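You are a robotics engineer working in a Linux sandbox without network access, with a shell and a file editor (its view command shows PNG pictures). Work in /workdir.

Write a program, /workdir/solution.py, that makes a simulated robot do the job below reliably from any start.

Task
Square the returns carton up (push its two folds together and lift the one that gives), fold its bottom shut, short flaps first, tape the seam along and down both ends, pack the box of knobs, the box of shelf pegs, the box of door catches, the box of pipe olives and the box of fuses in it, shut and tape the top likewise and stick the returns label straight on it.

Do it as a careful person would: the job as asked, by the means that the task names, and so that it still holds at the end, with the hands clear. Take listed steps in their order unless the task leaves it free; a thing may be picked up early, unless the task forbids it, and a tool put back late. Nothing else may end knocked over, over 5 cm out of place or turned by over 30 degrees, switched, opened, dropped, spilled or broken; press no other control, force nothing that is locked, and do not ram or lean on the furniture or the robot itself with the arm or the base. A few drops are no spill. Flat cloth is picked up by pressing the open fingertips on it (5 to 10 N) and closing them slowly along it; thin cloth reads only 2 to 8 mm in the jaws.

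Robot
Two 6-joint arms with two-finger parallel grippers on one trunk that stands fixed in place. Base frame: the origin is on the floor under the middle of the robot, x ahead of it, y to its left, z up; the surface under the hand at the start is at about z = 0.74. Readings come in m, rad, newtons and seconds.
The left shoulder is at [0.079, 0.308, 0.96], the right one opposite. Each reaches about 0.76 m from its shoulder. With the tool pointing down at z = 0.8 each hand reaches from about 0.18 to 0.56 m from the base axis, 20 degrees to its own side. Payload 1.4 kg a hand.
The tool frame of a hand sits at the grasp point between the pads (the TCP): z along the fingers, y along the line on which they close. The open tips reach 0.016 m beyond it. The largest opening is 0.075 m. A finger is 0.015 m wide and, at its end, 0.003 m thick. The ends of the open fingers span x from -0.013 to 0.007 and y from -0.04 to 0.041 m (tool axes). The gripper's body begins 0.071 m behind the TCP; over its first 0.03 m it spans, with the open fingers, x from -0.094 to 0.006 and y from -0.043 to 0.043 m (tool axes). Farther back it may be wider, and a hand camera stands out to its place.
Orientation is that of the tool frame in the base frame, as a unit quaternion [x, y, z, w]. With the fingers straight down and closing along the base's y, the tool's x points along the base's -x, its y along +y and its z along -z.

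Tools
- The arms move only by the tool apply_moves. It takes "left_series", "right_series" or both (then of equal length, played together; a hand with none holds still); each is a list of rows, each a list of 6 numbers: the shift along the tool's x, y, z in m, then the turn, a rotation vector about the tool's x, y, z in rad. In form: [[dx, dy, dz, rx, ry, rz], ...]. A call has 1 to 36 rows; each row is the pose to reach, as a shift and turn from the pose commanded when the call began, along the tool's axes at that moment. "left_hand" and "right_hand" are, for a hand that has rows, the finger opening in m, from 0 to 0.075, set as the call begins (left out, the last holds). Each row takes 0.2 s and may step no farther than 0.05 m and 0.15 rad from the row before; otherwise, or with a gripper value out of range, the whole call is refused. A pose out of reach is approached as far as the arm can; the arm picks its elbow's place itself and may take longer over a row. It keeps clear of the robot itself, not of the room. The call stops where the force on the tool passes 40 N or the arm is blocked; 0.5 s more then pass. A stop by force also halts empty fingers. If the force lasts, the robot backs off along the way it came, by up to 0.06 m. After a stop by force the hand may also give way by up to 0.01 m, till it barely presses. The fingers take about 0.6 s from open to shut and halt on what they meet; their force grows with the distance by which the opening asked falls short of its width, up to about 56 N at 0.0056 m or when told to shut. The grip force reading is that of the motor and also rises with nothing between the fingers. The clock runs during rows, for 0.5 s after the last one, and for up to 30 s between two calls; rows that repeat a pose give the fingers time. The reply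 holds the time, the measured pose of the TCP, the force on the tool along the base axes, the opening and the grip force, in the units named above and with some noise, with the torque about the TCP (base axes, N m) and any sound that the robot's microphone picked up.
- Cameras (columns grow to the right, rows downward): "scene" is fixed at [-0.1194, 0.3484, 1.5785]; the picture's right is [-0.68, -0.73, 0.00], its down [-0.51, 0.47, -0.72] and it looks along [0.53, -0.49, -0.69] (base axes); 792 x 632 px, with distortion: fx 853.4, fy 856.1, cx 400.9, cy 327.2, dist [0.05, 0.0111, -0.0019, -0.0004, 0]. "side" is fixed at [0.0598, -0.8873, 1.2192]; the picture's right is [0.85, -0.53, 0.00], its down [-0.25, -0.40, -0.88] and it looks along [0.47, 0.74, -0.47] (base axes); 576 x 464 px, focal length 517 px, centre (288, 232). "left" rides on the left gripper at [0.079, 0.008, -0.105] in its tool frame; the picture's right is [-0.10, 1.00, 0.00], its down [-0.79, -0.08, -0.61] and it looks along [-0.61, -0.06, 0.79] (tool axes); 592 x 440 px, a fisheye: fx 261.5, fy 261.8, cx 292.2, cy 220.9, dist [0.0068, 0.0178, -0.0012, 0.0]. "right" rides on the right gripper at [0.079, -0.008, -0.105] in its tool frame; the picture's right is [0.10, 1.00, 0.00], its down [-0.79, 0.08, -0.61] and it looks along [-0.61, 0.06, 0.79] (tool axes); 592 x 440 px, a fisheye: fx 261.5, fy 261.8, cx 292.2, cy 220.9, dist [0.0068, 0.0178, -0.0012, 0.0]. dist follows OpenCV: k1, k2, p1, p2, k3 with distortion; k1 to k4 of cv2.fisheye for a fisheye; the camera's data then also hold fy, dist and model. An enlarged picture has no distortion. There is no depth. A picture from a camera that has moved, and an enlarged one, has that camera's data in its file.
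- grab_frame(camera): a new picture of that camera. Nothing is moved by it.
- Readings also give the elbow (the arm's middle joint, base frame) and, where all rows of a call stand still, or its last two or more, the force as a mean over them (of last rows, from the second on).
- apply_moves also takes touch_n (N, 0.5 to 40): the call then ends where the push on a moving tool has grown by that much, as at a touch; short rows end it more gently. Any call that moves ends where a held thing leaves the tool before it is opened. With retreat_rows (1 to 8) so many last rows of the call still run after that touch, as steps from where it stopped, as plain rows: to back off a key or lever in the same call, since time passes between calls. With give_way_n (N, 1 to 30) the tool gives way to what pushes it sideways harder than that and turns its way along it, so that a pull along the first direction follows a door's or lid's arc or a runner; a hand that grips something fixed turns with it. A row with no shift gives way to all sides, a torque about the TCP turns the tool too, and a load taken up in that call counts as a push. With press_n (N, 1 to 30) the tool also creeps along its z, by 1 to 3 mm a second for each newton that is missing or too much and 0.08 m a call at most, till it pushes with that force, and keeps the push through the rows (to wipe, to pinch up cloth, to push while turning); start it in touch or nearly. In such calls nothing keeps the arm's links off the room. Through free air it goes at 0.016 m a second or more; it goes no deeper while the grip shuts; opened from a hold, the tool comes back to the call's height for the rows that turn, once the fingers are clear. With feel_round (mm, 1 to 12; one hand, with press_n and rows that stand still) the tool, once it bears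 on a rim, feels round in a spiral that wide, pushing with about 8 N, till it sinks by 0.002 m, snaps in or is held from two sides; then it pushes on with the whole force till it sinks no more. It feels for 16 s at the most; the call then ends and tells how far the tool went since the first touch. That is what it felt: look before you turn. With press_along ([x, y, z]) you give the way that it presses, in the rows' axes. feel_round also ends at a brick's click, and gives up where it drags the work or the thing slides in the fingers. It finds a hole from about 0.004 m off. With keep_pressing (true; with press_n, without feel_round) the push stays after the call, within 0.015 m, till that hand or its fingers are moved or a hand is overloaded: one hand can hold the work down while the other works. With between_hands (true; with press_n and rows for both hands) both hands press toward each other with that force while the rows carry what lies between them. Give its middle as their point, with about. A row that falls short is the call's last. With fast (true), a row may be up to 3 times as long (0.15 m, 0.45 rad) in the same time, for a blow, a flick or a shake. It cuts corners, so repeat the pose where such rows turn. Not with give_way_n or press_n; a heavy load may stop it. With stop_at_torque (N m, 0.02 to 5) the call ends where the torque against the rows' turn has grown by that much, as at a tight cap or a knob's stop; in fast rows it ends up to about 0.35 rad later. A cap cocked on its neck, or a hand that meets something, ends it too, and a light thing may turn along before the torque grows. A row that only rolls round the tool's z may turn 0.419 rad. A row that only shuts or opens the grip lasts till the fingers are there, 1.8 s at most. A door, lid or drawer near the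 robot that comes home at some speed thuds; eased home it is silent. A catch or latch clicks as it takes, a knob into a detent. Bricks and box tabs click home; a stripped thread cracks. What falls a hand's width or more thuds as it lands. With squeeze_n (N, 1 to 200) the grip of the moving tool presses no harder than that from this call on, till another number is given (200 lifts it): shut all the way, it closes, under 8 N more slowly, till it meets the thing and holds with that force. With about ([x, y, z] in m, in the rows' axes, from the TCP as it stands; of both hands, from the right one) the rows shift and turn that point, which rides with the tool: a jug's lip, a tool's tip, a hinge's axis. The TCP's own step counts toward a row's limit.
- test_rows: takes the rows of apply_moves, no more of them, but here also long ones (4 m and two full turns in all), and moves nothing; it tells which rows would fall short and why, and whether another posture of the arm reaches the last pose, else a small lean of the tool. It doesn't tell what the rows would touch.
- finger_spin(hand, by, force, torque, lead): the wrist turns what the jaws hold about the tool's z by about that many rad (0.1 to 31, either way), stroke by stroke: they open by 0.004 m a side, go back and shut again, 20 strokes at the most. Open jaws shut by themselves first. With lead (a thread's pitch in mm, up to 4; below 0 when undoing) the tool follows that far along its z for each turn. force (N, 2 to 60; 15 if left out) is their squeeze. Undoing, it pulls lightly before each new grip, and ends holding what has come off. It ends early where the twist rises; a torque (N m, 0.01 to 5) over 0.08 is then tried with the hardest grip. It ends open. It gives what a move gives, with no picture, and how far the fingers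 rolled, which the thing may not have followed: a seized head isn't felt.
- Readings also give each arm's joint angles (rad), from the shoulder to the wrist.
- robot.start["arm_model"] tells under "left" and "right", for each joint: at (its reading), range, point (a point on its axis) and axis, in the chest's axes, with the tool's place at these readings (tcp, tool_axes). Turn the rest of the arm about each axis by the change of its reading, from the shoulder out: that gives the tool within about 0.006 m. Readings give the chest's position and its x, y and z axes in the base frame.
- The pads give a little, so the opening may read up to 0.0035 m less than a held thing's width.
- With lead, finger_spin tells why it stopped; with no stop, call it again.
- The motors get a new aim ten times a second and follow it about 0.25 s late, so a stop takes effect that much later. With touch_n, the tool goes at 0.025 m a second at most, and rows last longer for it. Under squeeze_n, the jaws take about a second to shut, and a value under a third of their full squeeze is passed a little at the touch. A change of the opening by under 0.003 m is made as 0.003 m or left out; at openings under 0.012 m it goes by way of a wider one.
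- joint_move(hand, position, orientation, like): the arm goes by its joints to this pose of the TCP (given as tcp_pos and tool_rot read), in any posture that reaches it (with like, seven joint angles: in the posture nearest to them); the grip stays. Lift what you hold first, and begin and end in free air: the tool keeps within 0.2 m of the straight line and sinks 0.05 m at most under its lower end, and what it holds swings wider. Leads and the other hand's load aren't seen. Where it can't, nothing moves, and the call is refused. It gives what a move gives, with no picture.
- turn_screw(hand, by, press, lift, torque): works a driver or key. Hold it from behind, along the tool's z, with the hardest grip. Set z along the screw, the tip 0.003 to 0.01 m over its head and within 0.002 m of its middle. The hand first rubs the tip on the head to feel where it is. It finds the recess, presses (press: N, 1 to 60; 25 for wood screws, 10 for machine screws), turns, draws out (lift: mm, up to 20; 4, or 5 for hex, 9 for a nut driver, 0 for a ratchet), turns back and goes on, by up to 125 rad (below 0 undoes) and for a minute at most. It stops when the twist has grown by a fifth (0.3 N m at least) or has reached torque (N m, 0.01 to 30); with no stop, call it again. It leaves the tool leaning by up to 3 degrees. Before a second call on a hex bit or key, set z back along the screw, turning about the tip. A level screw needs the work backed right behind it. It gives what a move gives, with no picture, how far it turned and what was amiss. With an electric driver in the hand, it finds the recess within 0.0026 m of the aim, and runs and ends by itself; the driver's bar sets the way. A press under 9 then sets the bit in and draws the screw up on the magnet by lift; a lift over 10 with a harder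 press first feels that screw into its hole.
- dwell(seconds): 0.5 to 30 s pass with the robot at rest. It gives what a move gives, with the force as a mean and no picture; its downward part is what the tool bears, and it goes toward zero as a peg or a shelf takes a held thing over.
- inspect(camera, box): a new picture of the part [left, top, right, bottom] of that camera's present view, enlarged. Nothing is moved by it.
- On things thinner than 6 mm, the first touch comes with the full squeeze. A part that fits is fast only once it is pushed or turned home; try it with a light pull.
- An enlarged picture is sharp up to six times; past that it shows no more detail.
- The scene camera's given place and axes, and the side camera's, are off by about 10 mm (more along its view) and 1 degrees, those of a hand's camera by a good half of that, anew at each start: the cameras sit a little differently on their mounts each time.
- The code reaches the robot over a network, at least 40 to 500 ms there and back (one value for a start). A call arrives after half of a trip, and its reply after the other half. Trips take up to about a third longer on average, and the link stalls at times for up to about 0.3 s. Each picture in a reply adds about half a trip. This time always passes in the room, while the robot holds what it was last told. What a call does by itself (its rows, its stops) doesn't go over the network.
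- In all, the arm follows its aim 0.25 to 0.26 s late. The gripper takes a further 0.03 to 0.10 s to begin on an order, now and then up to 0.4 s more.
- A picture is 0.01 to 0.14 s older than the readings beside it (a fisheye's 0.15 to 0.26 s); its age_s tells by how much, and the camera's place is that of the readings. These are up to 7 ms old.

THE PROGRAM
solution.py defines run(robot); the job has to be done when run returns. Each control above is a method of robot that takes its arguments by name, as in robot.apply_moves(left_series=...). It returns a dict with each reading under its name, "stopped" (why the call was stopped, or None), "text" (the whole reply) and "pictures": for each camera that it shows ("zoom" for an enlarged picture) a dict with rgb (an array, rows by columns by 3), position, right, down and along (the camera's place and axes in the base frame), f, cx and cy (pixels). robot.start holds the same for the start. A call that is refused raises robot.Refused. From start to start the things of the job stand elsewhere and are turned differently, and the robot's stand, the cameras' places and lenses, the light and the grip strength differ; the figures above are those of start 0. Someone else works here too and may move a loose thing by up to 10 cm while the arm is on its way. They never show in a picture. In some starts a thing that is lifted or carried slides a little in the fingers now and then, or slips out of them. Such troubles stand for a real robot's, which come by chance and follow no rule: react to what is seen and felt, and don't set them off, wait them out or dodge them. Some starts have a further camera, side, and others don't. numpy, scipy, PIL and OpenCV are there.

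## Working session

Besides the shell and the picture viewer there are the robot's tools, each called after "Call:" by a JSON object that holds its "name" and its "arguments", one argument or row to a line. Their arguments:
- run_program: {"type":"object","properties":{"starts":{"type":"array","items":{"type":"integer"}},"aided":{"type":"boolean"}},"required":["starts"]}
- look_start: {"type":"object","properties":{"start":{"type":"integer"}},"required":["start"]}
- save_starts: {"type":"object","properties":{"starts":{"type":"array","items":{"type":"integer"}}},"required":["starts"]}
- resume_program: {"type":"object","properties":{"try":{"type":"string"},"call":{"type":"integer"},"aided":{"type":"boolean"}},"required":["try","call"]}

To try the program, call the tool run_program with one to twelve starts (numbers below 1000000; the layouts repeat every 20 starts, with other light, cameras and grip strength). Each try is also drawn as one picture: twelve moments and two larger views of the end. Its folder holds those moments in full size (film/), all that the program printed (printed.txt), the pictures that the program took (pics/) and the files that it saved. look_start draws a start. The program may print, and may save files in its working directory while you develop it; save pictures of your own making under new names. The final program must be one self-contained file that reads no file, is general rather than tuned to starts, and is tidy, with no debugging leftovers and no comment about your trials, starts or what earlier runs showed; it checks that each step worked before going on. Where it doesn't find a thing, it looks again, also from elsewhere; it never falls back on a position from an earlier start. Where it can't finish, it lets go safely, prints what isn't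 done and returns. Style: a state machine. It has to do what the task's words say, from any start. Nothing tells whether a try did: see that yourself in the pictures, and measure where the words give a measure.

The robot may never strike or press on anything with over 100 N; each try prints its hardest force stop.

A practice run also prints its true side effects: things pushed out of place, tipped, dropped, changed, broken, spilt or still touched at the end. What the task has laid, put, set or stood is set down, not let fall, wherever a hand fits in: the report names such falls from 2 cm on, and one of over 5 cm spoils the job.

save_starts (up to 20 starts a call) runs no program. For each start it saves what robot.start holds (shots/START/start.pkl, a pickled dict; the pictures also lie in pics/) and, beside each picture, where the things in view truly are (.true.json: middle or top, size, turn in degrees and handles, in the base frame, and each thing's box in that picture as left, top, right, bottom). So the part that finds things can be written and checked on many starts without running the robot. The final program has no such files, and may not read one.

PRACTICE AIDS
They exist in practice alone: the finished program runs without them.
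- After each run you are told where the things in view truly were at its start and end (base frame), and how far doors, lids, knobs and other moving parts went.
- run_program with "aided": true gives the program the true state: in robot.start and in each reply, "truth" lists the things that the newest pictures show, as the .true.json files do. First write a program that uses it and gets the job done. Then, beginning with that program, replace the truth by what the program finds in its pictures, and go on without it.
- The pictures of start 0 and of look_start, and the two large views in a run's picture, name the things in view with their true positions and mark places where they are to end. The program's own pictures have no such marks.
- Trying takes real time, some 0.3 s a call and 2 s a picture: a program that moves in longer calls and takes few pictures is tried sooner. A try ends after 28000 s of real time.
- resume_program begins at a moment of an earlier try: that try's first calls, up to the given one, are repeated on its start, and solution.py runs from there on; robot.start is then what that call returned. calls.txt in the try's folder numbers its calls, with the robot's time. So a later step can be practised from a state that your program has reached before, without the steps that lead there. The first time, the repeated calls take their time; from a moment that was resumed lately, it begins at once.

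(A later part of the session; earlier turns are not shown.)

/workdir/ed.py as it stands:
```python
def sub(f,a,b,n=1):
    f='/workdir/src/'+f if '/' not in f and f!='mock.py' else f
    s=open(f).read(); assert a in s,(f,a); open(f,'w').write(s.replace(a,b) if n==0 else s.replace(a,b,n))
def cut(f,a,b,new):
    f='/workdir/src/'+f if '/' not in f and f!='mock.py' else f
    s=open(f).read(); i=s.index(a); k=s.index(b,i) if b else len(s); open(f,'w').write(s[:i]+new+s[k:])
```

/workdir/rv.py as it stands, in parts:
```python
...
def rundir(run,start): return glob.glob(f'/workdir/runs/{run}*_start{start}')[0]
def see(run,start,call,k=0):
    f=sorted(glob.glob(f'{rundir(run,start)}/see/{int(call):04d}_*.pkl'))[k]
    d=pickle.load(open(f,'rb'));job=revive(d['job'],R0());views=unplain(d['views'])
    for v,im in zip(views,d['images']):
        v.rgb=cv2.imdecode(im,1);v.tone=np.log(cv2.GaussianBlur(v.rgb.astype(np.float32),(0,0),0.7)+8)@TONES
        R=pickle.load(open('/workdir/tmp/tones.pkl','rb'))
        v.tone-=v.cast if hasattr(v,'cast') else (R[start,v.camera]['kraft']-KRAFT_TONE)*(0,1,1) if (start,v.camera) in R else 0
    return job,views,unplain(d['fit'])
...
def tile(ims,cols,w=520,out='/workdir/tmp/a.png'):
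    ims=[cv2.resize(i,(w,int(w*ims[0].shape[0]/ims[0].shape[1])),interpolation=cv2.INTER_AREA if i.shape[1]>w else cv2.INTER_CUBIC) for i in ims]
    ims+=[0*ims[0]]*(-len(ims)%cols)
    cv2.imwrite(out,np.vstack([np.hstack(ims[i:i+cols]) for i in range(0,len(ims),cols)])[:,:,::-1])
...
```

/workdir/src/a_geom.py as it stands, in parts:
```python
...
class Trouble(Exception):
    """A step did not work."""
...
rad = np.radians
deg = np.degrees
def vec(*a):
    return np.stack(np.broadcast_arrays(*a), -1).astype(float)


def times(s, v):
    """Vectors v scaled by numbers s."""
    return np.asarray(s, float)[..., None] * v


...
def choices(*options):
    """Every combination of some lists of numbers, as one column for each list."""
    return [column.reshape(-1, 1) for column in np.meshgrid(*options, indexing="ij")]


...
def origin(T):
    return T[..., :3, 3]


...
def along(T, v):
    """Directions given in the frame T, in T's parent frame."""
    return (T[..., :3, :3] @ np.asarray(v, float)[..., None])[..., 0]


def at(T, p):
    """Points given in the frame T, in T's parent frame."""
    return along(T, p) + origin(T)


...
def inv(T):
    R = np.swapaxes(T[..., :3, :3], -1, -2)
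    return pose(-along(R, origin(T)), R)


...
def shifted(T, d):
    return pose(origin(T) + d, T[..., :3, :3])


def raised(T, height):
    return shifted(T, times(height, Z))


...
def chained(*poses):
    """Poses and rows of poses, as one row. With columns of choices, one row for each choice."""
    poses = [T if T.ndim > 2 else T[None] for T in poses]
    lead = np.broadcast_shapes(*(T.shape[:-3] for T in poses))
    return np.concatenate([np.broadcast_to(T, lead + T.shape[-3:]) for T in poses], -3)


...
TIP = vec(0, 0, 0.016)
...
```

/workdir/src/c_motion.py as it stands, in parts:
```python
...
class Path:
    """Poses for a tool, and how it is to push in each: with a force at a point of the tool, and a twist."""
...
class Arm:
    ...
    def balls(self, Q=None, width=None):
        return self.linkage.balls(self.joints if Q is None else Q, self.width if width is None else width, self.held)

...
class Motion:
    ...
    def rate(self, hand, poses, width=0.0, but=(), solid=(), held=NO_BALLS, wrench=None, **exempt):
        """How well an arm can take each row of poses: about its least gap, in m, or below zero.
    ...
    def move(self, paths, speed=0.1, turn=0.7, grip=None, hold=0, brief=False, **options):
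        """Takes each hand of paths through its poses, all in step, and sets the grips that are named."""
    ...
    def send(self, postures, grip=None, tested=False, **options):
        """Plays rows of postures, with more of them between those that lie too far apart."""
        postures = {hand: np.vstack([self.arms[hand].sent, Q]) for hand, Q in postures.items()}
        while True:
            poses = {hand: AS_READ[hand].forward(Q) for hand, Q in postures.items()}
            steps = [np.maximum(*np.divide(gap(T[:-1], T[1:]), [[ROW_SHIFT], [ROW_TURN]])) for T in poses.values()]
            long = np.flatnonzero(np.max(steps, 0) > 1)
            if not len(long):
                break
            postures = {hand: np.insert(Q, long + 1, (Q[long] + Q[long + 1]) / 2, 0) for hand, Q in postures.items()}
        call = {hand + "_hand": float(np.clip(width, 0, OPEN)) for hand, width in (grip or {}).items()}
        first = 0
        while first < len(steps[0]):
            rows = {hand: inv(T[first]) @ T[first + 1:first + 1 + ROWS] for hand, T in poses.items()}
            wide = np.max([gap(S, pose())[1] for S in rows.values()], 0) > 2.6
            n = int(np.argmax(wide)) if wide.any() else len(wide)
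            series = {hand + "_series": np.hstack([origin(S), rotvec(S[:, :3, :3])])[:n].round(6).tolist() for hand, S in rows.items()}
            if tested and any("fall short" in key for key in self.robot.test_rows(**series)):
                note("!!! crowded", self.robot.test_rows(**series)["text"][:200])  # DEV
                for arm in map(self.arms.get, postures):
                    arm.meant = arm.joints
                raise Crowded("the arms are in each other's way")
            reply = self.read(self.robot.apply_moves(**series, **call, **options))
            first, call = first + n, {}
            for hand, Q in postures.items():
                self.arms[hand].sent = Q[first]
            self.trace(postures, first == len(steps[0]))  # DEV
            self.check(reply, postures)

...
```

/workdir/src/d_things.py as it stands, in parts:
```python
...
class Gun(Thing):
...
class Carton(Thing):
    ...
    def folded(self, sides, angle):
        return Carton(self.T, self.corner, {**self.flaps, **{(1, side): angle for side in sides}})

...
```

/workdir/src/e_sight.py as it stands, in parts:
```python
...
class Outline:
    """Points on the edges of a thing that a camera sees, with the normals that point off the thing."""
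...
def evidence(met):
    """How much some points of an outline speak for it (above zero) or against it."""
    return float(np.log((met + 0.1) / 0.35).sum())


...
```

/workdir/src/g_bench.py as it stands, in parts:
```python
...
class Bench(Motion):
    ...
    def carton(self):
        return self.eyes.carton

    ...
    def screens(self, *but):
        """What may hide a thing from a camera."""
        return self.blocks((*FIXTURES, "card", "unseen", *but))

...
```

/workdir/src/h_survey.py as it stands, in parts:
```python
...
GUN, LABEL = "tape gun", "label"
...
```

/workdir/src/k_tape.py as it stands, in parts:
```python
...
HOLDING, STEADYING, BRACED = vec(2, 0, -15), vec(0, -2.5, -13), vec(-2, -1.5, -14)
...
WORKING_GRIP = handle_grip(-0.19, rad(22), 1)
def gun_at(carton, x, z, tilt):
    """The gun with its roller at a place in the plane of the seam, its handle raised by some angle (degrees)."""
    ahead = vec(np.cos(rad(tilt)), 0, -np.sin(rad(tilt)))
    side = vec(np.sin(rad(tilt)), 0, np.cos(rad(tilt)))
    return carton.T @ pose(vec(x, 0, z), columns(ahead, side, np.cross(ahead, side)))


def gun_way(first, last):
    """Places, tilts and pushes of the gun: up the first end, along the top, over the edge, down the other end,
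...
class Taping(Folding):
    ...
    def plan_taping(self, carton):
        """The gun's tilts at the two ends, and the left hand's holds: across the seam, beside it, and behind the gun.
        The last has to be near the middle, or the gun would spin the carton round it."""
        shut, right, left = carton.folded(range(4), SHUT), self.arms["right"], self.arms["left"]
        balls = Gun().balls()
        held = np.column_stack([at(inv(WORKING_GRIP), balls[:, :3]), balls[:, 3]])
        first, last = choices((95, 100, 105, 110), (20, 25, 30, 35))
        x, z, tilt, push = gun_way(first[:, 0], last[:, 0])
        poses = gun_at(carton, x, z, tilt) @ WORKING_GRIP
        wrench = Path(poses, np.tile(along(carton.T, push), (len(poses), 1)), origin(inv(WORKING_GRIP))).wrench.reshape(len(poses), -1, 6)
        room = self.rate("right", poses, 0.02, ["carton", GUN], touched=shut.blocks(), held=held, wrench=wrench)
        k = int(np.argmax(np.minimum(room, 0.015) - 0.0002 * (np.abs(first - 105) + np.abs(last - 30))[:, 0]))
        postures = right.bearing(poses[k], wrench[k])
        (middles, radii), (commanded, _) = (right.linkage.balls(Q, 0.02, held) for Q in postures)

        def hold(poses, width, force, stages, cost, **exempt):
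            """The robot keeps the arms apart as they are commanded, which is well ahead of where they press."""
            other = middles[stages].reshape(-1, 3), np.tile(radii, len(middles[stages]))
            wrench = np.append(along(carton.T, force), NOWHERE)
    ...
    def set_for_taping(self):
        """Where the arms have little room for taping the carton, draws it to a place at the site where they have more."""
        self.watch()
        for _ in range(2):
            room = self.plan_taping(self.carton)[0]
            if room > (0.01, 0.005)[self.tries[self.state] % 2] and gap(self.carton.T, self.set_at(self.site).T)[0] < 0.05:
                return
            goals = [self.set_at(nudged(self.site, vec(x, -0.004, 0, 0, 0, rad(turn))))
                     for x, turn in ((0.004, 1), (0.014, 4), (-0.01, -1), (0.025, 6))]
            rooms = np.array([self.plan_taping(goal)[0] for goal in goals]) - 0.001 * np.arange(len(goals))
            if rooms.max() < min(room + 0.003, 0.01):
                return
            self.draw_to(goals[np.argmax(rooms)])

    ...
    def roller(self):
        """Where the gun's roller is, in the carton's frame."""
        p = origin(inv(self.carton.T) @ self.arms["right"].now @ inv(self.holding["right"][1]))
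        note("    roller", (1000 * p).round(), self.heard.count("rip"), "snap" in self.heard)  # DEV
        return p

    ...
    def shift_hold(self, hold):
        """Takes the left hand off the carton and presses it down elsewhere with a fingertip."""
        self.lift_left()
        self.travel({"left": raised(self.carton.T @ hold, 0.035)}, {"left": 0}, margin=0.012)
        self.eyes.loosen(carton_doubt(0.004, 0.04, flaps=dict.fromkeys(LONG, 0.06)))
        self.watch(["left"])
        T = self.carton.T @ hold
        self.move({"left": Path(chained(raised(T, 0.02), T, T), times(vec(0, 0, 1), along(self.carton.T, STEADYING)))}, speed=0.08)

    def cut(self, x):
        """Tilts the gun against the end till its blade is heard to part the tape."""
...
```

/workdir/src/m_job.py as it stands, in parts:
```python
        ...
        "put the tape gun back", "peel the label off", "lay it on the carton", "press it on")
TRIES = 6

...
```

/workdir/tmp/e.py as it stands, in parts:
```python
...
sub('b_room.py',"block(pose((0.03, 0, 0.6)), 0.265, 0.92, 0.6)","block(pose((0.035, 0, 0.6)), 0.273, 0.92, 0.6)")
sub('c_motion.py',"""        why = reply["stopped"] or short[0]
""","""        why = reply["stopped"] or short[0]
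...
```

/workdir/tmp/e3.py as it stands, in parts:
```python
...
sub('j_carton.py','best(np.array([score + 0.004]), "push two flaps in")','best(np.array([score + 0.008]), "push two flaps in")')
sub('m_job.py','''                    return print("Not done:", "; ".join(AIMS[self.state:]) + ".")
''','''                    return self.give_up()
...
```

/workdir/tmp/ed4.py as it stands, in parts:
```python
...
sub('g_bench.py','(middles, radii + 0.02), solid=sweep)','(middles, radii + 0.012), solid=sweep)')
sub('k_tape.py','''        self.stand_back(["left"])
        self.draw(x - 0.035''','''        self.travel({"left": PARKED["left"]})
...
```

```bash
cd /workdir && sed -n '806,838p' runs/068_start224/trace.txt | cut -c1-230 | grep -v "see \(watch\|unfold\)"; grep -n "taping" runs/068_start224/trace.txt | sed -n '8,12p' | cut -c1-200; grep -n -E "!!!" runs/068_start237/trace.txt | cut -c1-200
```

```text
    [876] t=1087.8 r p=[401,-64,1042] e=[1,-6,5] a=1 F=[2,-1,5] w=22/53 | heard: rip
    roller [-17.  -4.  68.] 4 False
    [877] t=1089.6 r p=[370,-16,1031] e=[2,-6,4] a=1 F=[0,-2,2] w=22/53 | heard: rip
    roller [-55.  -1.  68.] 5 False
    [878] t=1091.3 r p=[345,21,1021] e=[1,-5,4] a=1 F=[1,-3,3] w=22/53 | heard: rip
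    roller [-86.  -0.  67.] 6 False
    [879] t=1092.5 r p=[333,37,1017] e=[2,-5,5] a=1 F=[0,-3,2] w=22/53 | heard: rip
    roller [-101.    0.   67.] 7 False
    [880] t=1093.5 r p=[324,51,1013] e=[2,-4,5] a=1 F=[0,-2,2] w=22/53 | heard: rip
    roller [-112.    1.   67.] 8 False
    [881] t=1094.8 r p=[324,48,1013] e=[1,-1,5] a=1 F=[0,2,-4] w=22/53
    [882] t=1096.8 r p=[288,99,989] e=[0,1,6] a=2 F=[2,-4,-4] w=22/53
    [883] t=1098.8 l p=[439,-25,910] e=[1,0,-3] a=0 F=[-1,0,-1] w=0
    [885] t=1100.8 l p=[458,-50,887] e=[-1,0,1] a=0 F=[-1,0,1] w=0
    [888] t=1103.5 l p=[458,-55,857] e=[-1,-5,6] a=1 F=[2,-1,10] w=0 | left hand out of reach, approached as far as the arm can: row 8 (row 8: the arm would meet the other arm; short by 0.004 m and 0.017 rad)
!!! TROUBLE TOP_TAPE left hand out of reach, approached as far as the arm can
    [891] t=1106.1 l p=[458,-52,855] e=[1,0,1] a=0 F=[0,0,-1] w=0 r p=[286,104,980] e=[-1,0,-1] a=1 F=[1,0,-4] w=22/53
    [892] t=1107.3 l p=[459,-52,855] e=[1,1,1] a=0 F=[1,0,-1] w=0
    [893] t=1108.5 l p=[456,-18,897] e=[-2,0,-6] a=1 F=[1,0,-1] w=0
    [894] t=1110.4 r p=[286,104,979] e=[0,0,-2] a=1 F=[0,0,-4] w=22/53
    [896] t=1112.7 l p=[436,128,984] e=[0,0,-4] a=1 F=[-1,-1,-2] w=0
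    [898] t=1118.5 r p=[477,-601,986] e=[0,0,0] a=0 F=[-1,2,-5] w=22/53 | heard: snap
    [900] t=1121.6 r p=[410,-708,816] e=[-2,0,0] a=1 F=[-2,3,-4] w=22/53
    [901] t=1122.9 r p=[419,-706,774] e=[-3,-1,-1] a=1 F=[-1,1,-3] w=22/53
    [902] t=1123.9 r p=[420,-707,767] e=[-2,-2,3] a=1 F=[-2,0,-2] w=22/53
    [903] t=1125.1 r p=[422,-708,766] e=[1,-3,2] a=1 F=[1,0,0] w=50
    [904] t=1126.7 r p=[407,-707,830] e=[-1,2,-5] a=1 F=[0,0,-1] w=50
  see confirm tape gun [906] sc+ri share 0.91 m 0.91 n 94 0.91 p [ 0.478 -0.682  0.768] yaw 13.8 TRUE [0.484, -0.675, 0.769] 14.0 0
=== TOP_TAPE call 906 t=1126.7 real 3101
    [908] t=1131.0 l p=[448,60,951] e=[0,2,0] a=0 F=[0,0,1] w=0 r p=[419,-215,957] e=[-1,1,-3] a=0 F=[2,0,0] w=50
=== TOP_TAPE call 911 t=1131.0 real 3115
761:  taping [105] [30] 0.018 | 0.017 [-0.05 -0.  ] [ 0.42 -0.   -0.91] | 0.016 [-0.1    0.064] [ 0.69 -0.49 -0.53] | 0.005 [-0.07   0.048] [ 0.77 -0.54 -0.34]
840:  taping [105] [30] 0.019 | 0.016 [-0.05 -0.  ] [ 0.42  0.   -0.91] | 0.018 [-0.08   0.064] [ 0.74 -0.52 -0.43] | 0.010 [-0.07  0.03] [ 0.77 -0.54 -0.35]
850:  taping [105] [30] 0.019 | 0.016 [-0.05 -0.  ] [ 0.42  0.   -0.91] | 0.017 [-0.1    0.064] [ 0.74 -0.52 -0.43] | 0.006 [-0.07   0.048] [ 0.85 -0.4  -0.35]
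604:!!! TROUBLE TOP_TAPE the left hand has slid off the seam
637:!!! TROUBLE TOP_TAPE the right hand has missed the flap
```

```bash
cd /workdir && for f in runs/068_start*/trace.txt runs/065_start*/trace.txt; do grep -E "  taping|plan tape the|=== (BOTTOM|TOP)_TAPE|would meet|TROUBLE .*TAPE" $f | awk -v f=$(echo $f | sed 's/runs.//; s/.trace.txt//') '/===/{st=substr($2,1,3); n=0} /  taping/{prev=last; last=$0; n++} /plan tape/{split(last,a,"|"); split(prev,b,"|"); printf "%s %s n=%d gun %s across %s beside %s behind %s (before %s) %s\n", f, st, n, substr(a[1],length(a[1])-6), substr(a[2],2,6), substr(a[3],2,6), substr(a[4],2,6), substr(b[4],2,6), substr(a[4],8,17)} /TROUBLE/{print "      ", substr($0,1,90)}'; done
```

```text
068_start223 BOT n=2 gun  0.016  across 0.028  beside 0.018  behind 0.017  (before 0.016 ) [-0.05   0.048] [
068_start223 TOP n=2 gun  0.015  across 0.021  beside 0.017  behind 0.014  (before 0.017 ) [-0.07   0.048] [
068_start224 BOT n=2 gun  0.017  across 0.022  beside 0.016  behind 0.015  (before 0.015 ) [-0.07   0.048] [
068_start224 TOP n=2 gun  0.018  across 0.029  beside 0.018  behind 0.004  (before 0.011 ) [-0.07  0.03] [ 0
       !!! TROUBLE TOP_TAPE stopped in row 5 (right hand): the held thing left the tool
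       !!! TROUBLE TOP_TAPE stopped in row 4 (right hand): the held thing left the tool
       !!! TROUBLE TOP_TAPE stopped in row 4 (right hand): the held thing left the tool
068_start224 TOP n=2 gun  0.018  across 0.017  beside 0.016  behind 0.005  (before 0.013 ) [-0.07   0.048] [
       !!! TROUBLE TOP_TAPE left hand out of reach, approached as far as the arm can
068_start224 TOP n=2 gun  0.019  across 0.016  beside 0.017  behind 0.006  (before 0.010 ) [-0.07   0.048] [
068_start226 BOT n=2 gun  0.021  across 0.027  beside 0.016  behind 0.017  (before 0.016 ) [-0.05   0.048] [
068_start231 BOT n=2 gun  0.016  across 0.019  beside 0.017  behind 0.016  (before 0.016 ) [-0.05   0.048] [
068_start231 TOP n=2 gun  0.015  across 0.024  beside 0.016  behind 0.016  (before 0.014 ) [-0.07   0.048] [
068_start233 BOT n=2 gun  0.015  across 0.014  beside 0.019  behind 0.010  (before 0.012 ) [-0.07   0.048] [
068_start237 BOT n=2 gun  0.019  across 0.015  beside 0.017  behind 0.012  (before 0.016 ) [-0.07   0.048] [
068_start237 TOP n=2 gun  0.021  across 0.016  beside 0.015  behind 0.001  (before 0.013 ) [-0.07   0.048] [
       !!! TROUBLE TOP_TAPE the left hand has slid off the seam
       !!! TROUBLE TOP_TAPE the right hand has missed the flap
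068_start237 TOP n=11 gun  0.019  across 0.016  beside 0.017  behind 0.004  (before 0.015 ) [-0.07   0.048] [
068_start238 BOT n=2 gun  0.017  across 0.027  beside 0.017  behind 0.004  (before 0.011 ) [-0.07   0.048] [
068_start238 TOP n=2 gun  0.015  across 0.025  beside 0.017  behind 0.016  (before 0.016 ) [-0.07   0.048] [
068_start245 BOT n=2 gun  0.016  across 0.022  beside 0.019  behind 0.011  (before 0.014 ) [-0.07   0.048] [
068_start245 TOP n=7 gun ] 0.02  across 0.020  beside 0.017  behind 0.012  (before 0.017 ) [-0.07   0.048] [
068_start247 BOT n=2 gun  0.017  across 0.022  beside 0.017  behind 0.017  (before 0.015 ) [-0.07   0.048] [
068_start247 TOP n=2 gun  0.016  across 0.027  beside 0.017  behind 0.016  (before 0.016 ) [-0.05   0.048] [
068_start250 BOT n=2 gun  0.016  across 0.019  beside 0.017  behind 0.009  (before 0.012 ) [-0.07   0.048] [
068_start250 TOP n=2 gun  0.013  across 0.027  beside 0.020  behind 0.016  (before 0.015 ) [-0.07   0.048] [
065_start181 BOT n=7 gun ] 0.02  across 0.022  beside 0.016  behind 0.007  (before 0.014 ) [-0.07   0.048] [
       !!! TROUBLE BOTTOM_TAPE left hand out of reach, approached as far as the arm can
065_start181 BOT n=2 gun  0.017  across 0.022  beside 0.016  behind 0.004  (before 0.013 ) [-0.07   0.048] [
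       !!! TROUBLE BOTTOM_TAPE stopped in row 5 (right hand): the held thing left the tool
065_start181 BOT n=2 gun  0.017  across 0.022  beside 0.019  behind 0.004  (before 0.013 ) [-0.07   0.048] [
065_start181 TOP n=2 gun  0.022  across 0.026  beside 0.017  behind 0.015  (before 0.014 ) [-0.05  0.03] [ 0
065_start187 BOT n=2 gun  0.016  across 0.026  beside 0.016  behind 0.011  (before 0.014 ) [-0.07   0.048] [
065_start187 TOP n=2 gun  0.016  across 0.024  beside 0.016  behind 0.017  (before 0.014 ) [-0.07   0.048] [
       !!! TROUBLE TOP_TAPE right hand out of reach, approached as far as the arm can
065_start187 TOP n=2 gun  0.016  across 0.024  beside 0.017  behind 0.017  (before 0.014 ) [-0.07   0.048] [
       !!! TROUBLE TOP_TAPE right hand out of reach, approached as far as the arm can
065_start187 TOP n=2 gun  0.015  across 0.025  beside 0.017  behind 0.017  (before 0.015 ) [-0.07   0.048] [
       !!! TROUBLE TOP_TAPE right hand out of reach, approached as far as the arm can
065_start187 TOP n=2 gun  0.008  across 0.019  beside 0.018  behind 0.014  (before 0.016 ) [-0.07  0.03] [ 0
       !!! TROUBLE TOP_TAPE right hand out of reach, approached as far as the arm can
065_start189 BOT n=2 gun  0.014  across 0.017  beside 0.017  behind 0.015  (before 0.016 ) [-0.07   0.048] [
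065_start189 TOP n=2 gun  0.014  across 0.024  beside 0.016  behind 0.016  (before 0.016 ) [-0.07   0.048] [
065_start193 BOT n=2 gun  0.015  across 0.019  beside 0.017  behind 0.015  (before 0.016 ) [-0.05  0.03] [ 0
       !!! TROUBLE BOTTOM_TAPE stopped in row 9 (right hand): the held thing left the tool
065_start193 BOT n=2 gun  0.015  across 0.018  beside 0.020  behind 0.014  (before 0.019 ) [-0.05  0.03] [ 0
065_start195 BOT n=2 gun  0.018  across 0.021  beside 0.016  behind 0.012  (before 0.017 ) [-0.07   0.048] [
065_start195 TOP n=2 gun  0.014  across 0.027  beside 0.017  behind 0.015  (before 0.016 ) [-0.07   0.048] [
065_start197 BOT n=7 gun  0.015  across 0.016  beside 0.016  behind 0.012  (before 0.015 ) [-0.07   0.048] [
065_start200 BOT n=2 gun  0.023  across 0.020  beside 0.017  behind 0.012  (before 0.016 ) [-0.07   0.048] [
065_start200 TOP n=7 gun  0.016  across 0.016  beside 0.017  behind 0.017  (before 0.016 ) [-0.05   0.048] [
       !!! TROUBLE BOTTOM_TAPE the tape gun isn't where it was thought to be
065_start202 BOT n=2 gun  0.017  across 0.027  beside 0.017  behind 0.011  (before 0.016 ) [-0.07   0.048] [
065_start202 TOP n=7 gun  0.016  across 0.017  beside 0.020  behind 0.015  (before 0.018 ) [-0.07  0.03] [ 0
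065_start206 BOT n=7 gun  0.019  across 0.019  beside 0.016  behind 0.012  (before 0.017 ) [-0.07   0.048] [
065_start212 BOT n=7 gun  0.023  across 0.015  beside 0.016  behind 0.012  (before 0.015 ) [-0.07   0.048] [
065_start212 TOP n=2 gun  0.012  across 0.018  beside 0.016  behind 0.012  (before 0.017 ) [-0.07   0.048] [
       !!! TROUBLE TOP_TAPE the gun has slipped in the hand
065_start212 TOP n=2 gun  0.012  across 0.018  beside 0.017  behind 0.012  (before 0.017 ) [-0.07   0.048] [
065_start216 BOT n=2 gun  0.017  across 0.025  beside 0.017  behind 0.016  (before 0.015 ) [-0.05   0.048] [
065_start216 TOP n=7 gun  0.017  across 0.018  beside 0.019  behind 0.015  (before 0.019 ) [-0.05  0.03] [ 0
065_start219 BOT n=2 gun  0.018  across 0.022  beside 0.018  behind 0.012  (before 0.015 ) [-0.07   0.048] [
065_start219 TOP n=7 gun  0.019  across 0.017  beside 0.017  behind 0.007  (before 0.015 ) [-0.07   0.048] [
       !!! TROUBLE TOP_TAPE stopped in row 4 (left hand): the arm was blocked (hand on something 
065_start219 TOP n=2 gun ] 0.02  across 0.016  beside 0.016  behind 0.006  (before 0.014 ) [-0.07   0.048] [
```

```bash
cd /workdir && ./py - <<'E'
from ed import *
f='k_tape.py'
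cut(f,'        balls = Gun().balls()\n        held =','        room = self.rate("right", poses, 0.02, ["carton", GUN]','''        gun, in_hand = Gun(), inv(WORKING_GRIP)
        held = np.column_stack([at(in_hand, gun.balls()[:, :3]), gun.balls()[:, 3]])
        first, last = choices((95, 100, 105, 110), (20, 25, 30, 35))
        x, z, tilt, push = gun_way(first[:, 0], last[:, 0])
        poses = gun_at(carton, x, z, tilt) @ WORKING_GRIP
        wrench = (Path(poses, np.tile(along(carton.T, push), (len(poses), 1)), origin(in_hand)).wrench
                  + Path(poses, (gun.weight - right.weight) * Z, at(in_hand, gun.middle)).wrench).reshape(len(poses), -1, 6)
''')
sub(f,'room > (0.01, 0.005)[','room > (0.008, 0.004)[')
sub(f,'''        T = self.carton.T @ hold
        self.move({"left": Path(chained(raised(T, 0.02), T, T), times(vec(0, 0, 1), along(self.carton.T, STEADYING)))}, speed=0.08)
''','''        away, push = np.sign(at(hold, TIP)[0] - self.roller()[0]) * X, along(self.carton.T, STEADYING)
        for farther in (0, 0.012, 0.025):
            T = self.carton.T @ shifted(hold, farther * away)
            with contextlib.suppress(Crowded):
                return self.move({"left": Path(chained(raised(T, 0.02), T, T), times(vec(0, 0, 1), push))}, speed=0.08, tested=True)
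        raise Trouble("the left hand finds no room on the carton")
''')
sub('c_motion.py','                    arm.meant = arm.joints\n','                    arm.meant, arm.wrench = arm.joints, np.zeros(6)\n')
sub('m_job.py','TRIES = 6','TRIES = 8')
E
grep -n "weight\|middle" src/d_things.py | head; sed -n '585,642p' runs/068_start237/trace.txt | cut -c1-250 | sed 's/wall \[[^]]*\]//; s/m 0\.[0-9]* n [0-9]* //' | grep -v "  taping"
```

```text
67:# The tape gun's frame: origin in the roller's middle, x from the handle to the roller, y toward the roll,
79:    weight, middle, squeeze, play = 4.0, GUN_MIDDLE, 200, 0.0025
116:# The carton's frame: origin in the middle between its walls, x along the long walls, z along the tube.
149:        """A wall's pose: origin in its middle, x along it, y inward, z along the tube."""
160:        """A flap's pose: origin in the middle of its hinge, x along that, y out of its inner face, z to its edge."""
211:    weight, middle, squeeze, play = 1.0, NOWHERE, 15, 0.008
    [658] t=947.1 r p=[402,-660,805] e=[0,0,-1] a=0 F=[0,-1,1] w=54
    [659] t=948.5 r p=[412,-655,766] e=[2,2,-1] a=0 F=[-1,1,1] w=54
    [660] t=949.6 r p=[410,-655,765] e=[0,2,-2] a=0 F=[-1,1,0] w=54
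    [661] t=950.8 r p=[410,-656,767] e=[1,1,0] a=0 F=[0,2,-1] w=54
    [662] t=952.3 r p=[411,-657,767] e=[1,0,0] a=0 F=[0,1,0] w=22/60
    [663] t=953.6 r p=[401,-658,809] e=[1,3,-8] a=1 F=[0,0,-5] w=22/60
  plan tape the carton where it stands: 0.0070 (1 of 1)
    [665] t=960.1 r p=[595,-465,948] e=[0,0,0] a=0 F=[-2,2,-5] w=22/61
    [667] t=962.3 r p=[624,-345,964] e=[0,1,-2] a=1 F=[1,-1,-3] w=22/60
    [669] t=964.9 l p=[419,-85,932] e=[-2,1,2] a=1 F=[-2,3,-1] w=75
  see watch [671] sc+le share 0.87 0.98/0.84 p [ 0.468 -0.147  0.792]  yaw -52.2 up 1.00 corner 91 flaps [88, 45, 87, 41] TRUE [0.54, -0.092, 0.792] yaw -53.0 tilt 90 ltf=87 btf=42 ftf=34 lw=89 rtf=87 bw=91
    [672] t=966.7 l p=[420,-89,929] e=[0,-3,5] a=1 F=[3,-2,2] w=75
    [673] t=967.8 l p=[421,-88,929] e=[1,-2,4] a=1 F=[1,-1,3] w=75
    [674] t=968.9 l p=[420,-89,927] e=[0,-3,3] a=1 F=[0,-2,4] w=75
    [675] t=970.0 l p=[420,-89,927] e=[0,-4,3] a=1 F=[-1,0,3] w=75
    [676] t=973.8 l p=[411,-82,860] e=[-9,3,2] a=3 F=[0,2,24] w=75
  see watch [678] sc+le share 0.95 0.98/0.95 p [ 0.471 -0.139  0.792]  yaw -55.1 up 1.00 corner 92 flaps [90, 90, 90, 89] TRUE [0.546, -0.089, 0.792] yaw -56.0 tilt 90 ltf=92 lw=89 btf=90 lbf=90 ftf=26 bw=91 bb
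  hold aside 0.017
!!! TROUBLE TOP_TAPE the left hand has slid off the seam
    [679] t=976.6 l p=[410,-83,865] e=[-1,-1,4] a=2 F=[-2,0,3] w=75 r p=[622,-344,962] e=[-2,1,-2] a=1 F=[1,-1,-4] w=22/60
    [680] t=978.0 l p=[411,-83,865] e=[-1,0,4] a=2 F=[-1,-1,3] w=75
    [681] t=979.3 l p=[406,-76,905] e=[-6,6,-15] a=3 F=[-3,2,-2] w=75 r p=[600,-369,1007] e=[1,-1,-6] a=1 F=[0,1,-6] w=22/60
    [682] t=981.3 r p=[600,-369,1007] e=[0,-1,-6] a=1 F=[0,0,-5] w=22/60
    [684] t=983.6 l p=[361,49,1054] e=[-1,-1,1] a=0 F=[1,-1,0] w=75
    [686] t=988.8 r p=[460,-617,886] e=[0,0,0] a=0 F=[1,-1,-3] w=22/60
    [688] t=991.0 r p=[399,-658,816] e=[-1,2,-1] a=1 F=[1,-2,-4] w=22/60
    [689] t=992.3 r p=[409,-657,776] e=[-1,0,1] a=0 F=[0,-1,-4] w=22/60
    [690] t=993.4 r p=[410,-657,767] e=[0,0,3] a=0 F=[0,-2,-4] w=22/60
    [691] t=994.8 r p=[411,-657,766] e=[1,0,2] a=1 F=[0,1,1] w=50
    [692] t=996.5 r p=[395,-662,830] e=[-2,0,-5] a=1 F=[0,0,-1] w=50
  see confirm tape gun [694] sc+ri share 0.94 0.94 p [ 0.45  -0.631  0.768] yaw 20.8 TRUE [0.448, -0.627, 0.769] 20.0 0
=== TOP_TAPE call 694 t=996.5 real 2794
    [696] t=1002.1 l p=[417,56,980] e=[0,0,0] a=0 F=[1,0,0] w=75 r p=[466,-279,932] e=[0,0,0] a=0 F=[2,0,1] w=50
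    [698] t=1004.7 l p=[435,64,955] e=[-1,1,0] a=0 F=[-1,1,1] w=75 r p=[425,-178,963] e=[-1,0,-3] a=1 F=[4,1,0] w=50
  see watch [701] sc+le+ri share 0.83 0.87/0.80/0.82 p [ 0.472 -0.14   0.793]  yaw -55.1 up 1.00 corner 91 flaps [89, 44, 88, 51] TRUE [0.546, -0.089, 0.792] yaw -56.0 tilt 90 btf=50 ftf=25 rtf=88 ltf=87 bw=91 
=== TOP_TAPE call 701 t=1004.7 real 2814
  see watch [704] sc+le+ri share 0.82 0.85/0.81/0.81 p [ 0.472 -0.141  0.793]  yaw -55.1 up 1.00 corner 91 flaps [89, 45, 88, 51] TRUE [0.546, -0.089, 0.792] yaw -56.0 tilt 90 btf=50 ftf=25 rtf=88 ltf=87 bw=91 
  pinch centre 1 right 0.0163 [0.1   0.    0.074] [-0.77  0.   -0.64]
  pinch centre 3 left 0.0029 [-0.1    0.     0.074] [ 0.98  0.   -0.17]
  plan draw the carton into place: 0.0163 (2 of 2)
    [706] t=1016.8 l p=[440,133,986] e=[0,0,0] a=0 F=[-4,-2,0] w=75
    [708] t=1018.1 l p=[446,139,988] e=[0,1,0] a=1 F=[-3,-2,-1] w=75
    [710] t=1022.0 r p=[406,-22,918] e=[0,-1,1] a=0 F=[0,0,2] w=50
  see watch [713] sc+le+ri share 0.83 0.90/0.67/0.85 p [ 0.472 -0.141  0.792]  yaw -55.3 up 1.00 corner 91 flaps [88, 43, 86, 50] TRUE [0.546, -0.089, 0.792] yaw -56.0 tilt 90 ltf=87 lw=89 ftf=25 btf=50 lbf=90 
    [714] t=1024.9 r p=[443,-30,907] e=[-1,7,10] a=2 F=[0,1,2] w=50
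    [715] t=1027.9 r p=[445,-36,899] e=[0,1,2] a=1 F=[-1,1,1] w=0
!!! TROUBLE TOP_TAPE the right hand has missed the flap
    [716] t=1028.8 l p=[447,139,988] e=[0,0,0] a=0 F=[-3,-1,0] w=75 r p=[444,-36,898] e=[0,0,-1] a=0 F=[0,0,0] w=0
    [717] t=1030.2 l p=[447,139,988] e=[0,0,0] a=0 F=[-2,-1,-1] w=75
    [718] t=1031.5 r p=[416,-22,946] e=[0,0,-5] a=0 F=[2,2,-1] w=0
=== TOP_TAPE call 718 t=1031.5 real 2893
    [720] t=1035.8 l p=[389,84,1036] e=[-1,0,1] a=0 F=[0,0,1] w=75 r p=[254,-196,1049] e=[0,-1,0] a=0 F=[-1,1,1] w=0
```

```bash
cd /workdir && sed -n '642,720p' runs/068_start237/trace.txt | cut -c1-330 | sed 's/wall \[[^]]*\]//; s/m 0\.[0-9]* n [0-9]* //; s/TRUE \[[^]]*\] yaw [^ ]* tilt [^ ]*/TRUE/; s/ [lrfb][wb]f\?=[0-9]*//g' | grep -E "see|===|!!!|plan|pinch|aside" | cut -c1-200; echo; sed -n '540,575p' runs/068_start237/trace.txt | cut -c1-330 | sed 's/wall \[[^]]*\]//; s/m 0\.[0-9]* n [0-9]* //; s/TRUE \[[^]]*\] yaw [^ ]* tilt [^ ]*/TRUE/; s/ [lrfb][wb]f\?=[0-9]*//g' | grep -E "see|===|!!!|plan|pinch|aside|tips" | cut -c1-200
```

```text
  see watch [723] sc+le+ri share 0.79 0.82/0.79/0.74 p [ 0.49  -0.147  0.792]  yaw -62.2 up 1.00 corner 91 flaps [88, 48, 94, 50] TRUE ltf=87 btf=50 ftf=33 rtf=88
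  see seek [724] sc+le+ri share 0.89 0.90/0.85/0.90 p [ 0.49  -0.147  0.793]  yaw -62.1 up 1.00 corner 90 flaps [88, 35, 86, 50] TRUE ltf=87 btf=50 ftf=33 rtf=88
=== TOP_TAPE call 724 t=1035.8 real 2915
  see watch [727] sc+le+ri share 0.91 0.98/0.85/0.89 p [ 0.49  -0.147  0.793]  yaw -62.2 up 1.00 corner 91 flaps [88, 35, 86, 50] TRUE ltf=87 btf=50 ftf=33 rtf=88
  pinch centre 1 right 0.021 [0.    0.    0.074] [ 0.  0. -1.]
  pinch centre 3 left 0.0116 [-0.1    0.     0.074] [ 1.  0. -0.]
  plan draw the carton into place: 0.0210 (2 of 2)
  see watch [732] sc+le+ri share 0.88 0.99/0.81/0.84 p [ 0.49  -0.147  0.793]  yaw -62.4 up 1.00 corner 91 flaps [88, 33, 87, 50] TRUE ftf=33 btf=50 ltf=87 rtf=88
  see watch [739] sc+le+ri share 0.91 0.94/0.88/0.90 p [ 0.468 -0.155  0.792]  yaw -51.7 up 1.00 corner 91 flaps [88, 33, 86, 50] TRUE ftf=34 btf=50 ltf=87 rtf=88
  pinch centre 1 right 0.021 [0.    0.    0.074] [ 0.  0. -1.]
  pinch centre 3 left 0.0098 [-0.1    0.     0.074] [ 0.98  0.   -0.17]
  plan draw the carton into place: 0.0210 (2 of 2)
  see watch [744] sc+le+ri share 0.93 0.98/0.91/0.91 p [ 0.468 -0.155  0.792]  yaw -51.5 up 1.00 corner 91 flaps [88, 34, 86, 49] TRUE ftf=34 btf=50 rtf=88 ltf=87
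  see watch [751] sc+le+ri share 0.93 0.98/0.90/0.90 p [ 0.468 -0.155  0.792]  yaw -51.6 up 1.00 corner 91 flaps [88, 33, 86, 50] TRUE ftf=34 btf=50 ltf=87 rtf=88
  see confirm tape gun [757] sc+ri share 0.90 0.90 p [ 0.45  -0.631  0.769] yaw 20.8 TRUE [0.448, -0.627, 0.769] 20.0 0
  plan tape the carton where it stands: 0.0103 (1 of 1)
  see watch [774] sc+le share 0.95 0.98/0.94 p [ 0.467 -0.155  0.792]  yaw -51.5 up 1.00 corner 91 flaps [89, 34, 87, 49] TRUE ltf=87 ftf=35 btf=50 rtf=88
  see watch [779] sc+le share 0.92 0.98/0.90 p [ 0.468 -0.153  0.793]  yaw -51.5 up 1.00 corner 91 flaps [90, 89, 90, 90] TRUE ltf=90 btf=75 ftf=90
  hold aside 0.0061
  see gauge [783] sc+le+ri share 0.71 0.87/0.16/0.92 p [ 0.623 -0.35   0.908] yaw 133.0
  see watch [785] sc+le share 0.92 1.00/0.89 p [ 0.467 -0.155  0.793]  yaw -51.5 up 1.00 corner 91 flaps [90, 89, 90, 89] TRUE ltf=90 ftf=90 btf=88

  see watch [603] sc+le+ri share 0.94 0.98/0.89/0.96 p [ 0.466 -0.148  0.791]  yaw -53.9 up 1.00 corner 92 flaps [86, 0, 85, -2] TRUE rtf=86 ltf=85
=== TOP_LONG call 603 t=870.6 real 2379
  pinch crease 1 left 0.0156 [0.1   0.    0.074] [-0.94  0.   -0.34]
  plan fold a flap: 0.0156 (1 of 1)
  see watch [608] sc+le+ri share 0.98 0.97/0.99/0.97 p [ 0.466 -0.147  0.791]  yaw -53.9 up 1.00 corner 92 flaps [86, 0, 85, -3] TRUE ltf=85 rtf=86
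  see watch [616] sc+le+ri share 0.95 0.97/0.95/0.93 p [ 0.468 -0.145  0.792]  yaw -52.9 up 1.00 corner 91 flaps [86, 28, 87, -2] TRUE ltf=86 rtf=86 ftf=28
  pinch crease 3 left 0.0125 [-0.1    0.     0.074] [ 0.98  0.   -0.17]
  plan fold a flap: 0.0125 (1 of 1)
  see watch [621] sc+le+ri share 0.94 0.97/0.94/0.91 p [ 0.468 -0.145  0.792]  yaw -52.8 up 1.00 corner 91 flaps [86, 28, 87, -3] TRUE ltf=86 rtf=86 ftf=28
  see watch [629] sc+le+ri share 0.95 0.96/0.96/0.92 p [ 0.468 -0.145  0.792]  yaw -52.2 up 1.00 corner 91 flaps [87, 28, 86, 27] TRUE btf=29 ltf=86 rtf=86 ftf=28
  plan push two flaps in: 0.0313 (1 of 1)
  see watch [634] sc+le+ri share 0.92 0.98/0.89/0.88 p [ 0.468 -0.146  0.792]  yaw -52.2 up 1.00 corner 91 flaps [86, 29, 86, 28] TRUE ftf=28 btf=29 ltf=86 rtf=86
    tips [14. 14.] [0.068 0.065]
    tips [47. 45.] [0.066 0.073]
    tips [50. 71.] [0.061 0.073]
    tips [51. 77.] [0.058 0.072]
```

```bash
cd /workdir && for f in runs/068_start*/trace.txt runs/065_start*/trace.txt; do grep -B1 -E "^=== (BOTTOM|TOP)_TAPE" $f | grep -A1 "see " | grep -E "see " | head -3 | sed 's/.*flaps \(\[[^]]*\]\)/\1/; s/TRUE \[[^]]*\] yaw [^ ]* tilt [^ ]*//; s/ [lrfb]w=[0-9]*//g; s/ [lr][tb]f=[0-9]*//g; s/ [fb]bf=\(8[5-9]\|9[0-9]\)//g' | tr '\n' '|' | sed "s|^|$(echo $f | cut -c6-17) |"; echo; done
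```

```text
068_start223 [88, 51, 89, 49]  fbf=51 bbf=51|[88, 51, 88, 50]  btf=52 ftf=51|
068_start224 [90, 51, 86, 51]  bbf=50 fbf=50|[97, 51, 94, 49]  btf=49 ftf=51|  see find tape gun [721] sc+ri share 0.75 m 0.70 n 73 0.75 p [ 0.457 -0.725  0.769] yaw 18.0 TRUE [0.459, -0.718, 0.769] 16.0 0|
068_start226 [99, 51, 87, 51]  fbf=51 bbf=51|

068_start231 [88, 51, 87, 52]  fbf=51 bbf=50|[94, 51, 87, 51]  ftf=50 btf=51|
068_start233 [88, 45, 103, 49]  fbf=48 bbf=44|
068_start237 [88, 52, 87, 51]  fbf=51 bbf=51|[87, 45, 86, 42]  btf=42 ftf=34|  see confirm tape gun [694] sc+ri share 0.94 m 0.94 n 114 0.94 p [ 0.45  -0.631  0.768] yaw 20.8 TRUE [0.448, -0.627, 0.769] 20.0 0|
068_start238 [88, 43, 88, 44]  fbf=45 bbf=42|[86, 52, 88, 47]  btf=48 ftf=51|
068_start245 [85, 45, 87, 46]  fbf=46 bbf=44|[94, 51, 88, 49]  btf=50 ftf=51|
068_start247 [94, 51, 92, 52]  fbf=52 bbf=51|[93, 51, 88, 51]  ftf=50 btf=51|
068_start250 [89, 51, 100, 51]  fbf=51 bbf=50|[87, 51, 87, 51]  btf=51 ftf=50|

065_start181 [95, 51, 93, 48]  fbf=49 bbf=51|  see confirm tape gun [372] sc+ri share 0.91 m 0.91 n 117 0.91 p [ 0.512 -0.633  0.769] yaw 27.0 TRUE [0.514, -0.627, 0.769] 27.0 0|[90, 87, 90, 89] |
065_start187 [88, 51, 88, 50]  fbf=52 bbf=51|[87, 50, 87, 50]  btf=51 ftf=50|  see confirm tape gun [632] sc+ri share 0.88 m 0.88 n 120 0.88 p [ 0.5   -0.645  0.769] yaw 27.9 TRUE [0.496, -0.64, 0.769] 27.0 0|
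065_start189 [87, 52, 92, 50]  fbf=52 bbf=52|[87, 51, 88, 50]  btf=51 ftf=51|
065_start193   see find tape gun [313] sc+ri share 0.89 m 0.89 n 84 0.89 p [ 0.572 -0.786  0.767] yaw 7.2 TRUE [0.57, -0.778, 0.769] 7.0 0|[90, 88, 90, 86] |
065_start195 [92, 52, 87, 52]  fbf=52 bbf=51|[89, 51, 88, 51]  ftf=50 btf=51|
065_start197 [89, 52, 87, 51]  fbf=51 bbf=51|
065_start200 [89, 51, 93, 52]  fbf=52 bbf=50|[87, 51, 86, 52]  ftf=51 btf=52|
065_start202 [89, 51, 89, 51]  fbf=51 bbf=50|[89, 50, 89, 51]  fbf=51 bbf=50|[93, 51, 89, 50]  btf=50 ftf=50|
065_start206 [89, 52, 89, 52]  fbf=51 bbf=51|
065_start212 [88, 52, 89, 52]  fbf=52 bbf=52|[89, 51, 89, 51]  btf=52 ftf=51|  see confirm tape gun [790] sc+si+ri share 0.87 m 0.85 n 115 0.87 p [ 0.475 -0.666  0.768] yaw 20.1 TRUE [0.478, -0.661, 0.769] 19.0 0|
065_start216 [88, 51, 87, 52]  fbf=52 bbf=51|[95, 51, 86, 51]  ftf=51 btf=51|
065_start219 [87, 51, 87, 49]  btf=50 ftf=51|  see confirm tape gun [672] sc+si+ri share 0.95 m 0.95 n 115 0.95 p [ 0.535 -0.568  0.769] yaw 37.2 TRUE [0.53, -0.564, 0.769] 37.0 0|[87, 53, 88, 52]  btf=53 ftf=53|
```

```bash
cd /workdir && sed -n '575,583p' runs/068_start237/trace.txt | cut -c1-330 | sed 's/wall \[[^]]*\]//; s/m 0\.[0-9]* n [0-9]* //; s/TRUE \[[^]]*\] yaw [^ ]* tilt [^ ]*/TRUE/; s/ [lrfb][wb]f\?=[0-9]*//g' | cut -c1-200; sed -n '563,575p' runs/068_start237/trace.txt | cut -c1-170; cat > tmp/fl.py <<'E'
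from rv import *
for call in (650,701):
    fs=sorted(glob.glob(rundir('068',237)+'/see/*.pkl')); call=min((int(os.path.basename(f)[:4]) for f in fs),key=lambda c:abs(c-call))
    job,views,c=see('068',237,call)
    others=job.screens("carton")
    fit=job.eyes.fit(views,others)
    for v,T in zip(views,fit.cameras): v.T=T
    met=np.concatenate(fit.met); c=fit.thing
    print(call,[round(deg(c.flaps[1,k])) for k in range(4)],[(len(met[fit.part==3*s+1]),np.mean(met[fit.part==3*s+1]>0.3).round(2)) for s in range(4)])
    for side in (1,3):
        print(side,[(a,round(sum(evidence(Outline(v,c.folded([side],rad(a)),others).met(1.5)) for v in views))) for a in range(20,60,3)])
E
./py tmp/fl.py
```

```text
    [642] t=928.0 l p=[507,-65,957] e=[-1,0,-6] a=1 F=[4,-2,0] w=0 r p=[390,-184,971] e=[0,0,-1] a=0 F=[-1,0,-1] w=0
    [644] t=932.4 l p=[405,71,1046] e=[0,1,-2] a=1 F=[0,0,-1] w=0 r p=[281,-272,1049] e=[0,-1,1] a=1 F=[0,1,-2] w=0
  see watch [647] sc+le+ri share 0.77 0.88/0.66/0.74 p [ 0.468 -0.148  0.792]  yaw -52.3 up 1.00 corner 91 flaps [87, 45, 86, 42] TRUE btf=42 ltf=87 ftf=34 rtf=87
=== TOP_TAPE call 647 t=932.4 real 2567
  see watch [650] sc+le+ri share 0.78 0.86/0.73/0.74 p [ 0.468 -0.147  0.792]  yaw -52.3 up 1.00 corner 91 flaps [87, 45, 86, 42] TRUE btf=42 ltf=87 ftf=34 rtf=87
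  taping [105] [30] 0.021 | 0.016 [-0.07 -0.  ] [ 0.5   0.   -0.87] | 0.020 [-0.1    0.064] [ 0.75 -0.58 -0.31] | 0.013 [-0.07   0.048] [ 0.74 -0.57 -0.34]
    [652] t=940.9 r p=[426,-462,957] e=[0,0,0] a=0 F=[-2,1,-1] w=54
    [654] t=944.1 r p=[396,-661,839] e=[-1,0,3] a=0 F=[-1,1,0] w=54
  see confirm tape gun [656] sc+ri share 0.96 0.96 p [ 0.452 -0.629  0.769] yaw 20.8 TRUE [0.45, -0.624, 0.769] 20.0 0
  plan push two flaps in: 0.0313 (1 of 1)
    [631] t=915.5 l p=[517,-47,941] e=[0,1,4] a=0 F=[-5,2,0] w=0 r p=[371,-192,952] e=[-1,-1,-2] a=0 F=[1,1,0] w=0
  see watch [634] sc+le+ri share 0.92 m 0.92 n 486 0.98/0.89/0.88 p [ 0.468 -0.146  0.792] wall [ 0.4   -0.2    0.792] yaw -52.2 up 1.00 corner 91 flaps [86, 29, 86, 28] 
    [635] t=918.1 l p=[522,-84,917] e=[-1,3,2] a=0 F=[-3,2,-1] w=0 r p=[399,-192,919] e=[-2,0,0] a=0 F=[0,0,1] w=0
    tips [14. 14.] [0.068 0.065]
    [636] t=919.9 l p=[496,-104,899] e=[-3,0,-2] a=1 F=[2,2,3] w=0 r p=[427,-170,909] e=[3,4,4] a=2 F=[-2,-2,3] w=0
    tips [47. 45.] [0.066 0.073]
    [637] t=921.2 l p=[500,-109,892] e=[16,7,20] a=4 F=[1,2,4] w=0 r p=[442,-159,882] e=[3,3,6] a=2 F=[-1,0,5] w=0
    tips [50. 71.] [0.061 0.073]
    [638] t=923.1 l p=[503,-118,887] e=[20,0,21] a=6 F=[0,2,2] w=0 r p=[445,-157,877] e=[5,4,7] a=2 F=[-3,-2,2] w=0 | stopped: stopped in row 3 (left hand): the arm was b
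    tips [51. 77.] [0.058 0.072]
    [641] t=926.5 l p=[514,-95,911] e=[2,0,1] a=0 F=[-4,1,-1] w=0 r p=[411,-183,915] e=[0,1,0] a=0 F=[1,2,0] w=0
    [642] t=928.0 l p=[507,-65,957] e=[-1,0,-6] a=1 F=[4,-2,0] w=0 r p=[390,-184,971] e=[0,0,-1] a=0 F=[-1,0,-1] w=0
650 [87, 45, 86, 42] [(40, np.float64(0.9)), (132, np.float64(0.46)), (40, np.float64(0.9)), (145, np.float64(0.92))]
1 [(20, 293), (23, 328), (26, 345), (29, 357), (32, 392), (35, 409), (38, 376), (41, 354), (44, 336), (47, 339), (50, 332), (53, 327), (56, 325), (59, 323)]
3 [(20, 216), (23, 275), (26, 273), (29, 282), (32, 292), (35, 309), (38, 329), (41, 337), (44, 336), (47, 300), (50, 282), (53, 268), (56, 255), (59, 245)]
701 [89, 45, 88, 51] [(39, np.float64(0.95)), (143, np.float64(0.62)), (45, np.float64(0.84)), (175, np.float64(0.93))]
1 [(20, 366), (23, 415), (26, 446), (29, 419), (32, 394), (35, 390), (38, 386), (41, 384), (44, 383), (47, 370), (50, 375), (53, 369), (56, 357), (59, 346)]
3 [(20, 167), (23, 237), (26, 238), (29, 257), (32, 276), (35, 286), (38, 303), (41, 314), (44, 331), (47, 355), (50, 382), (53, 376), (56, 345), (59, 330)]
```

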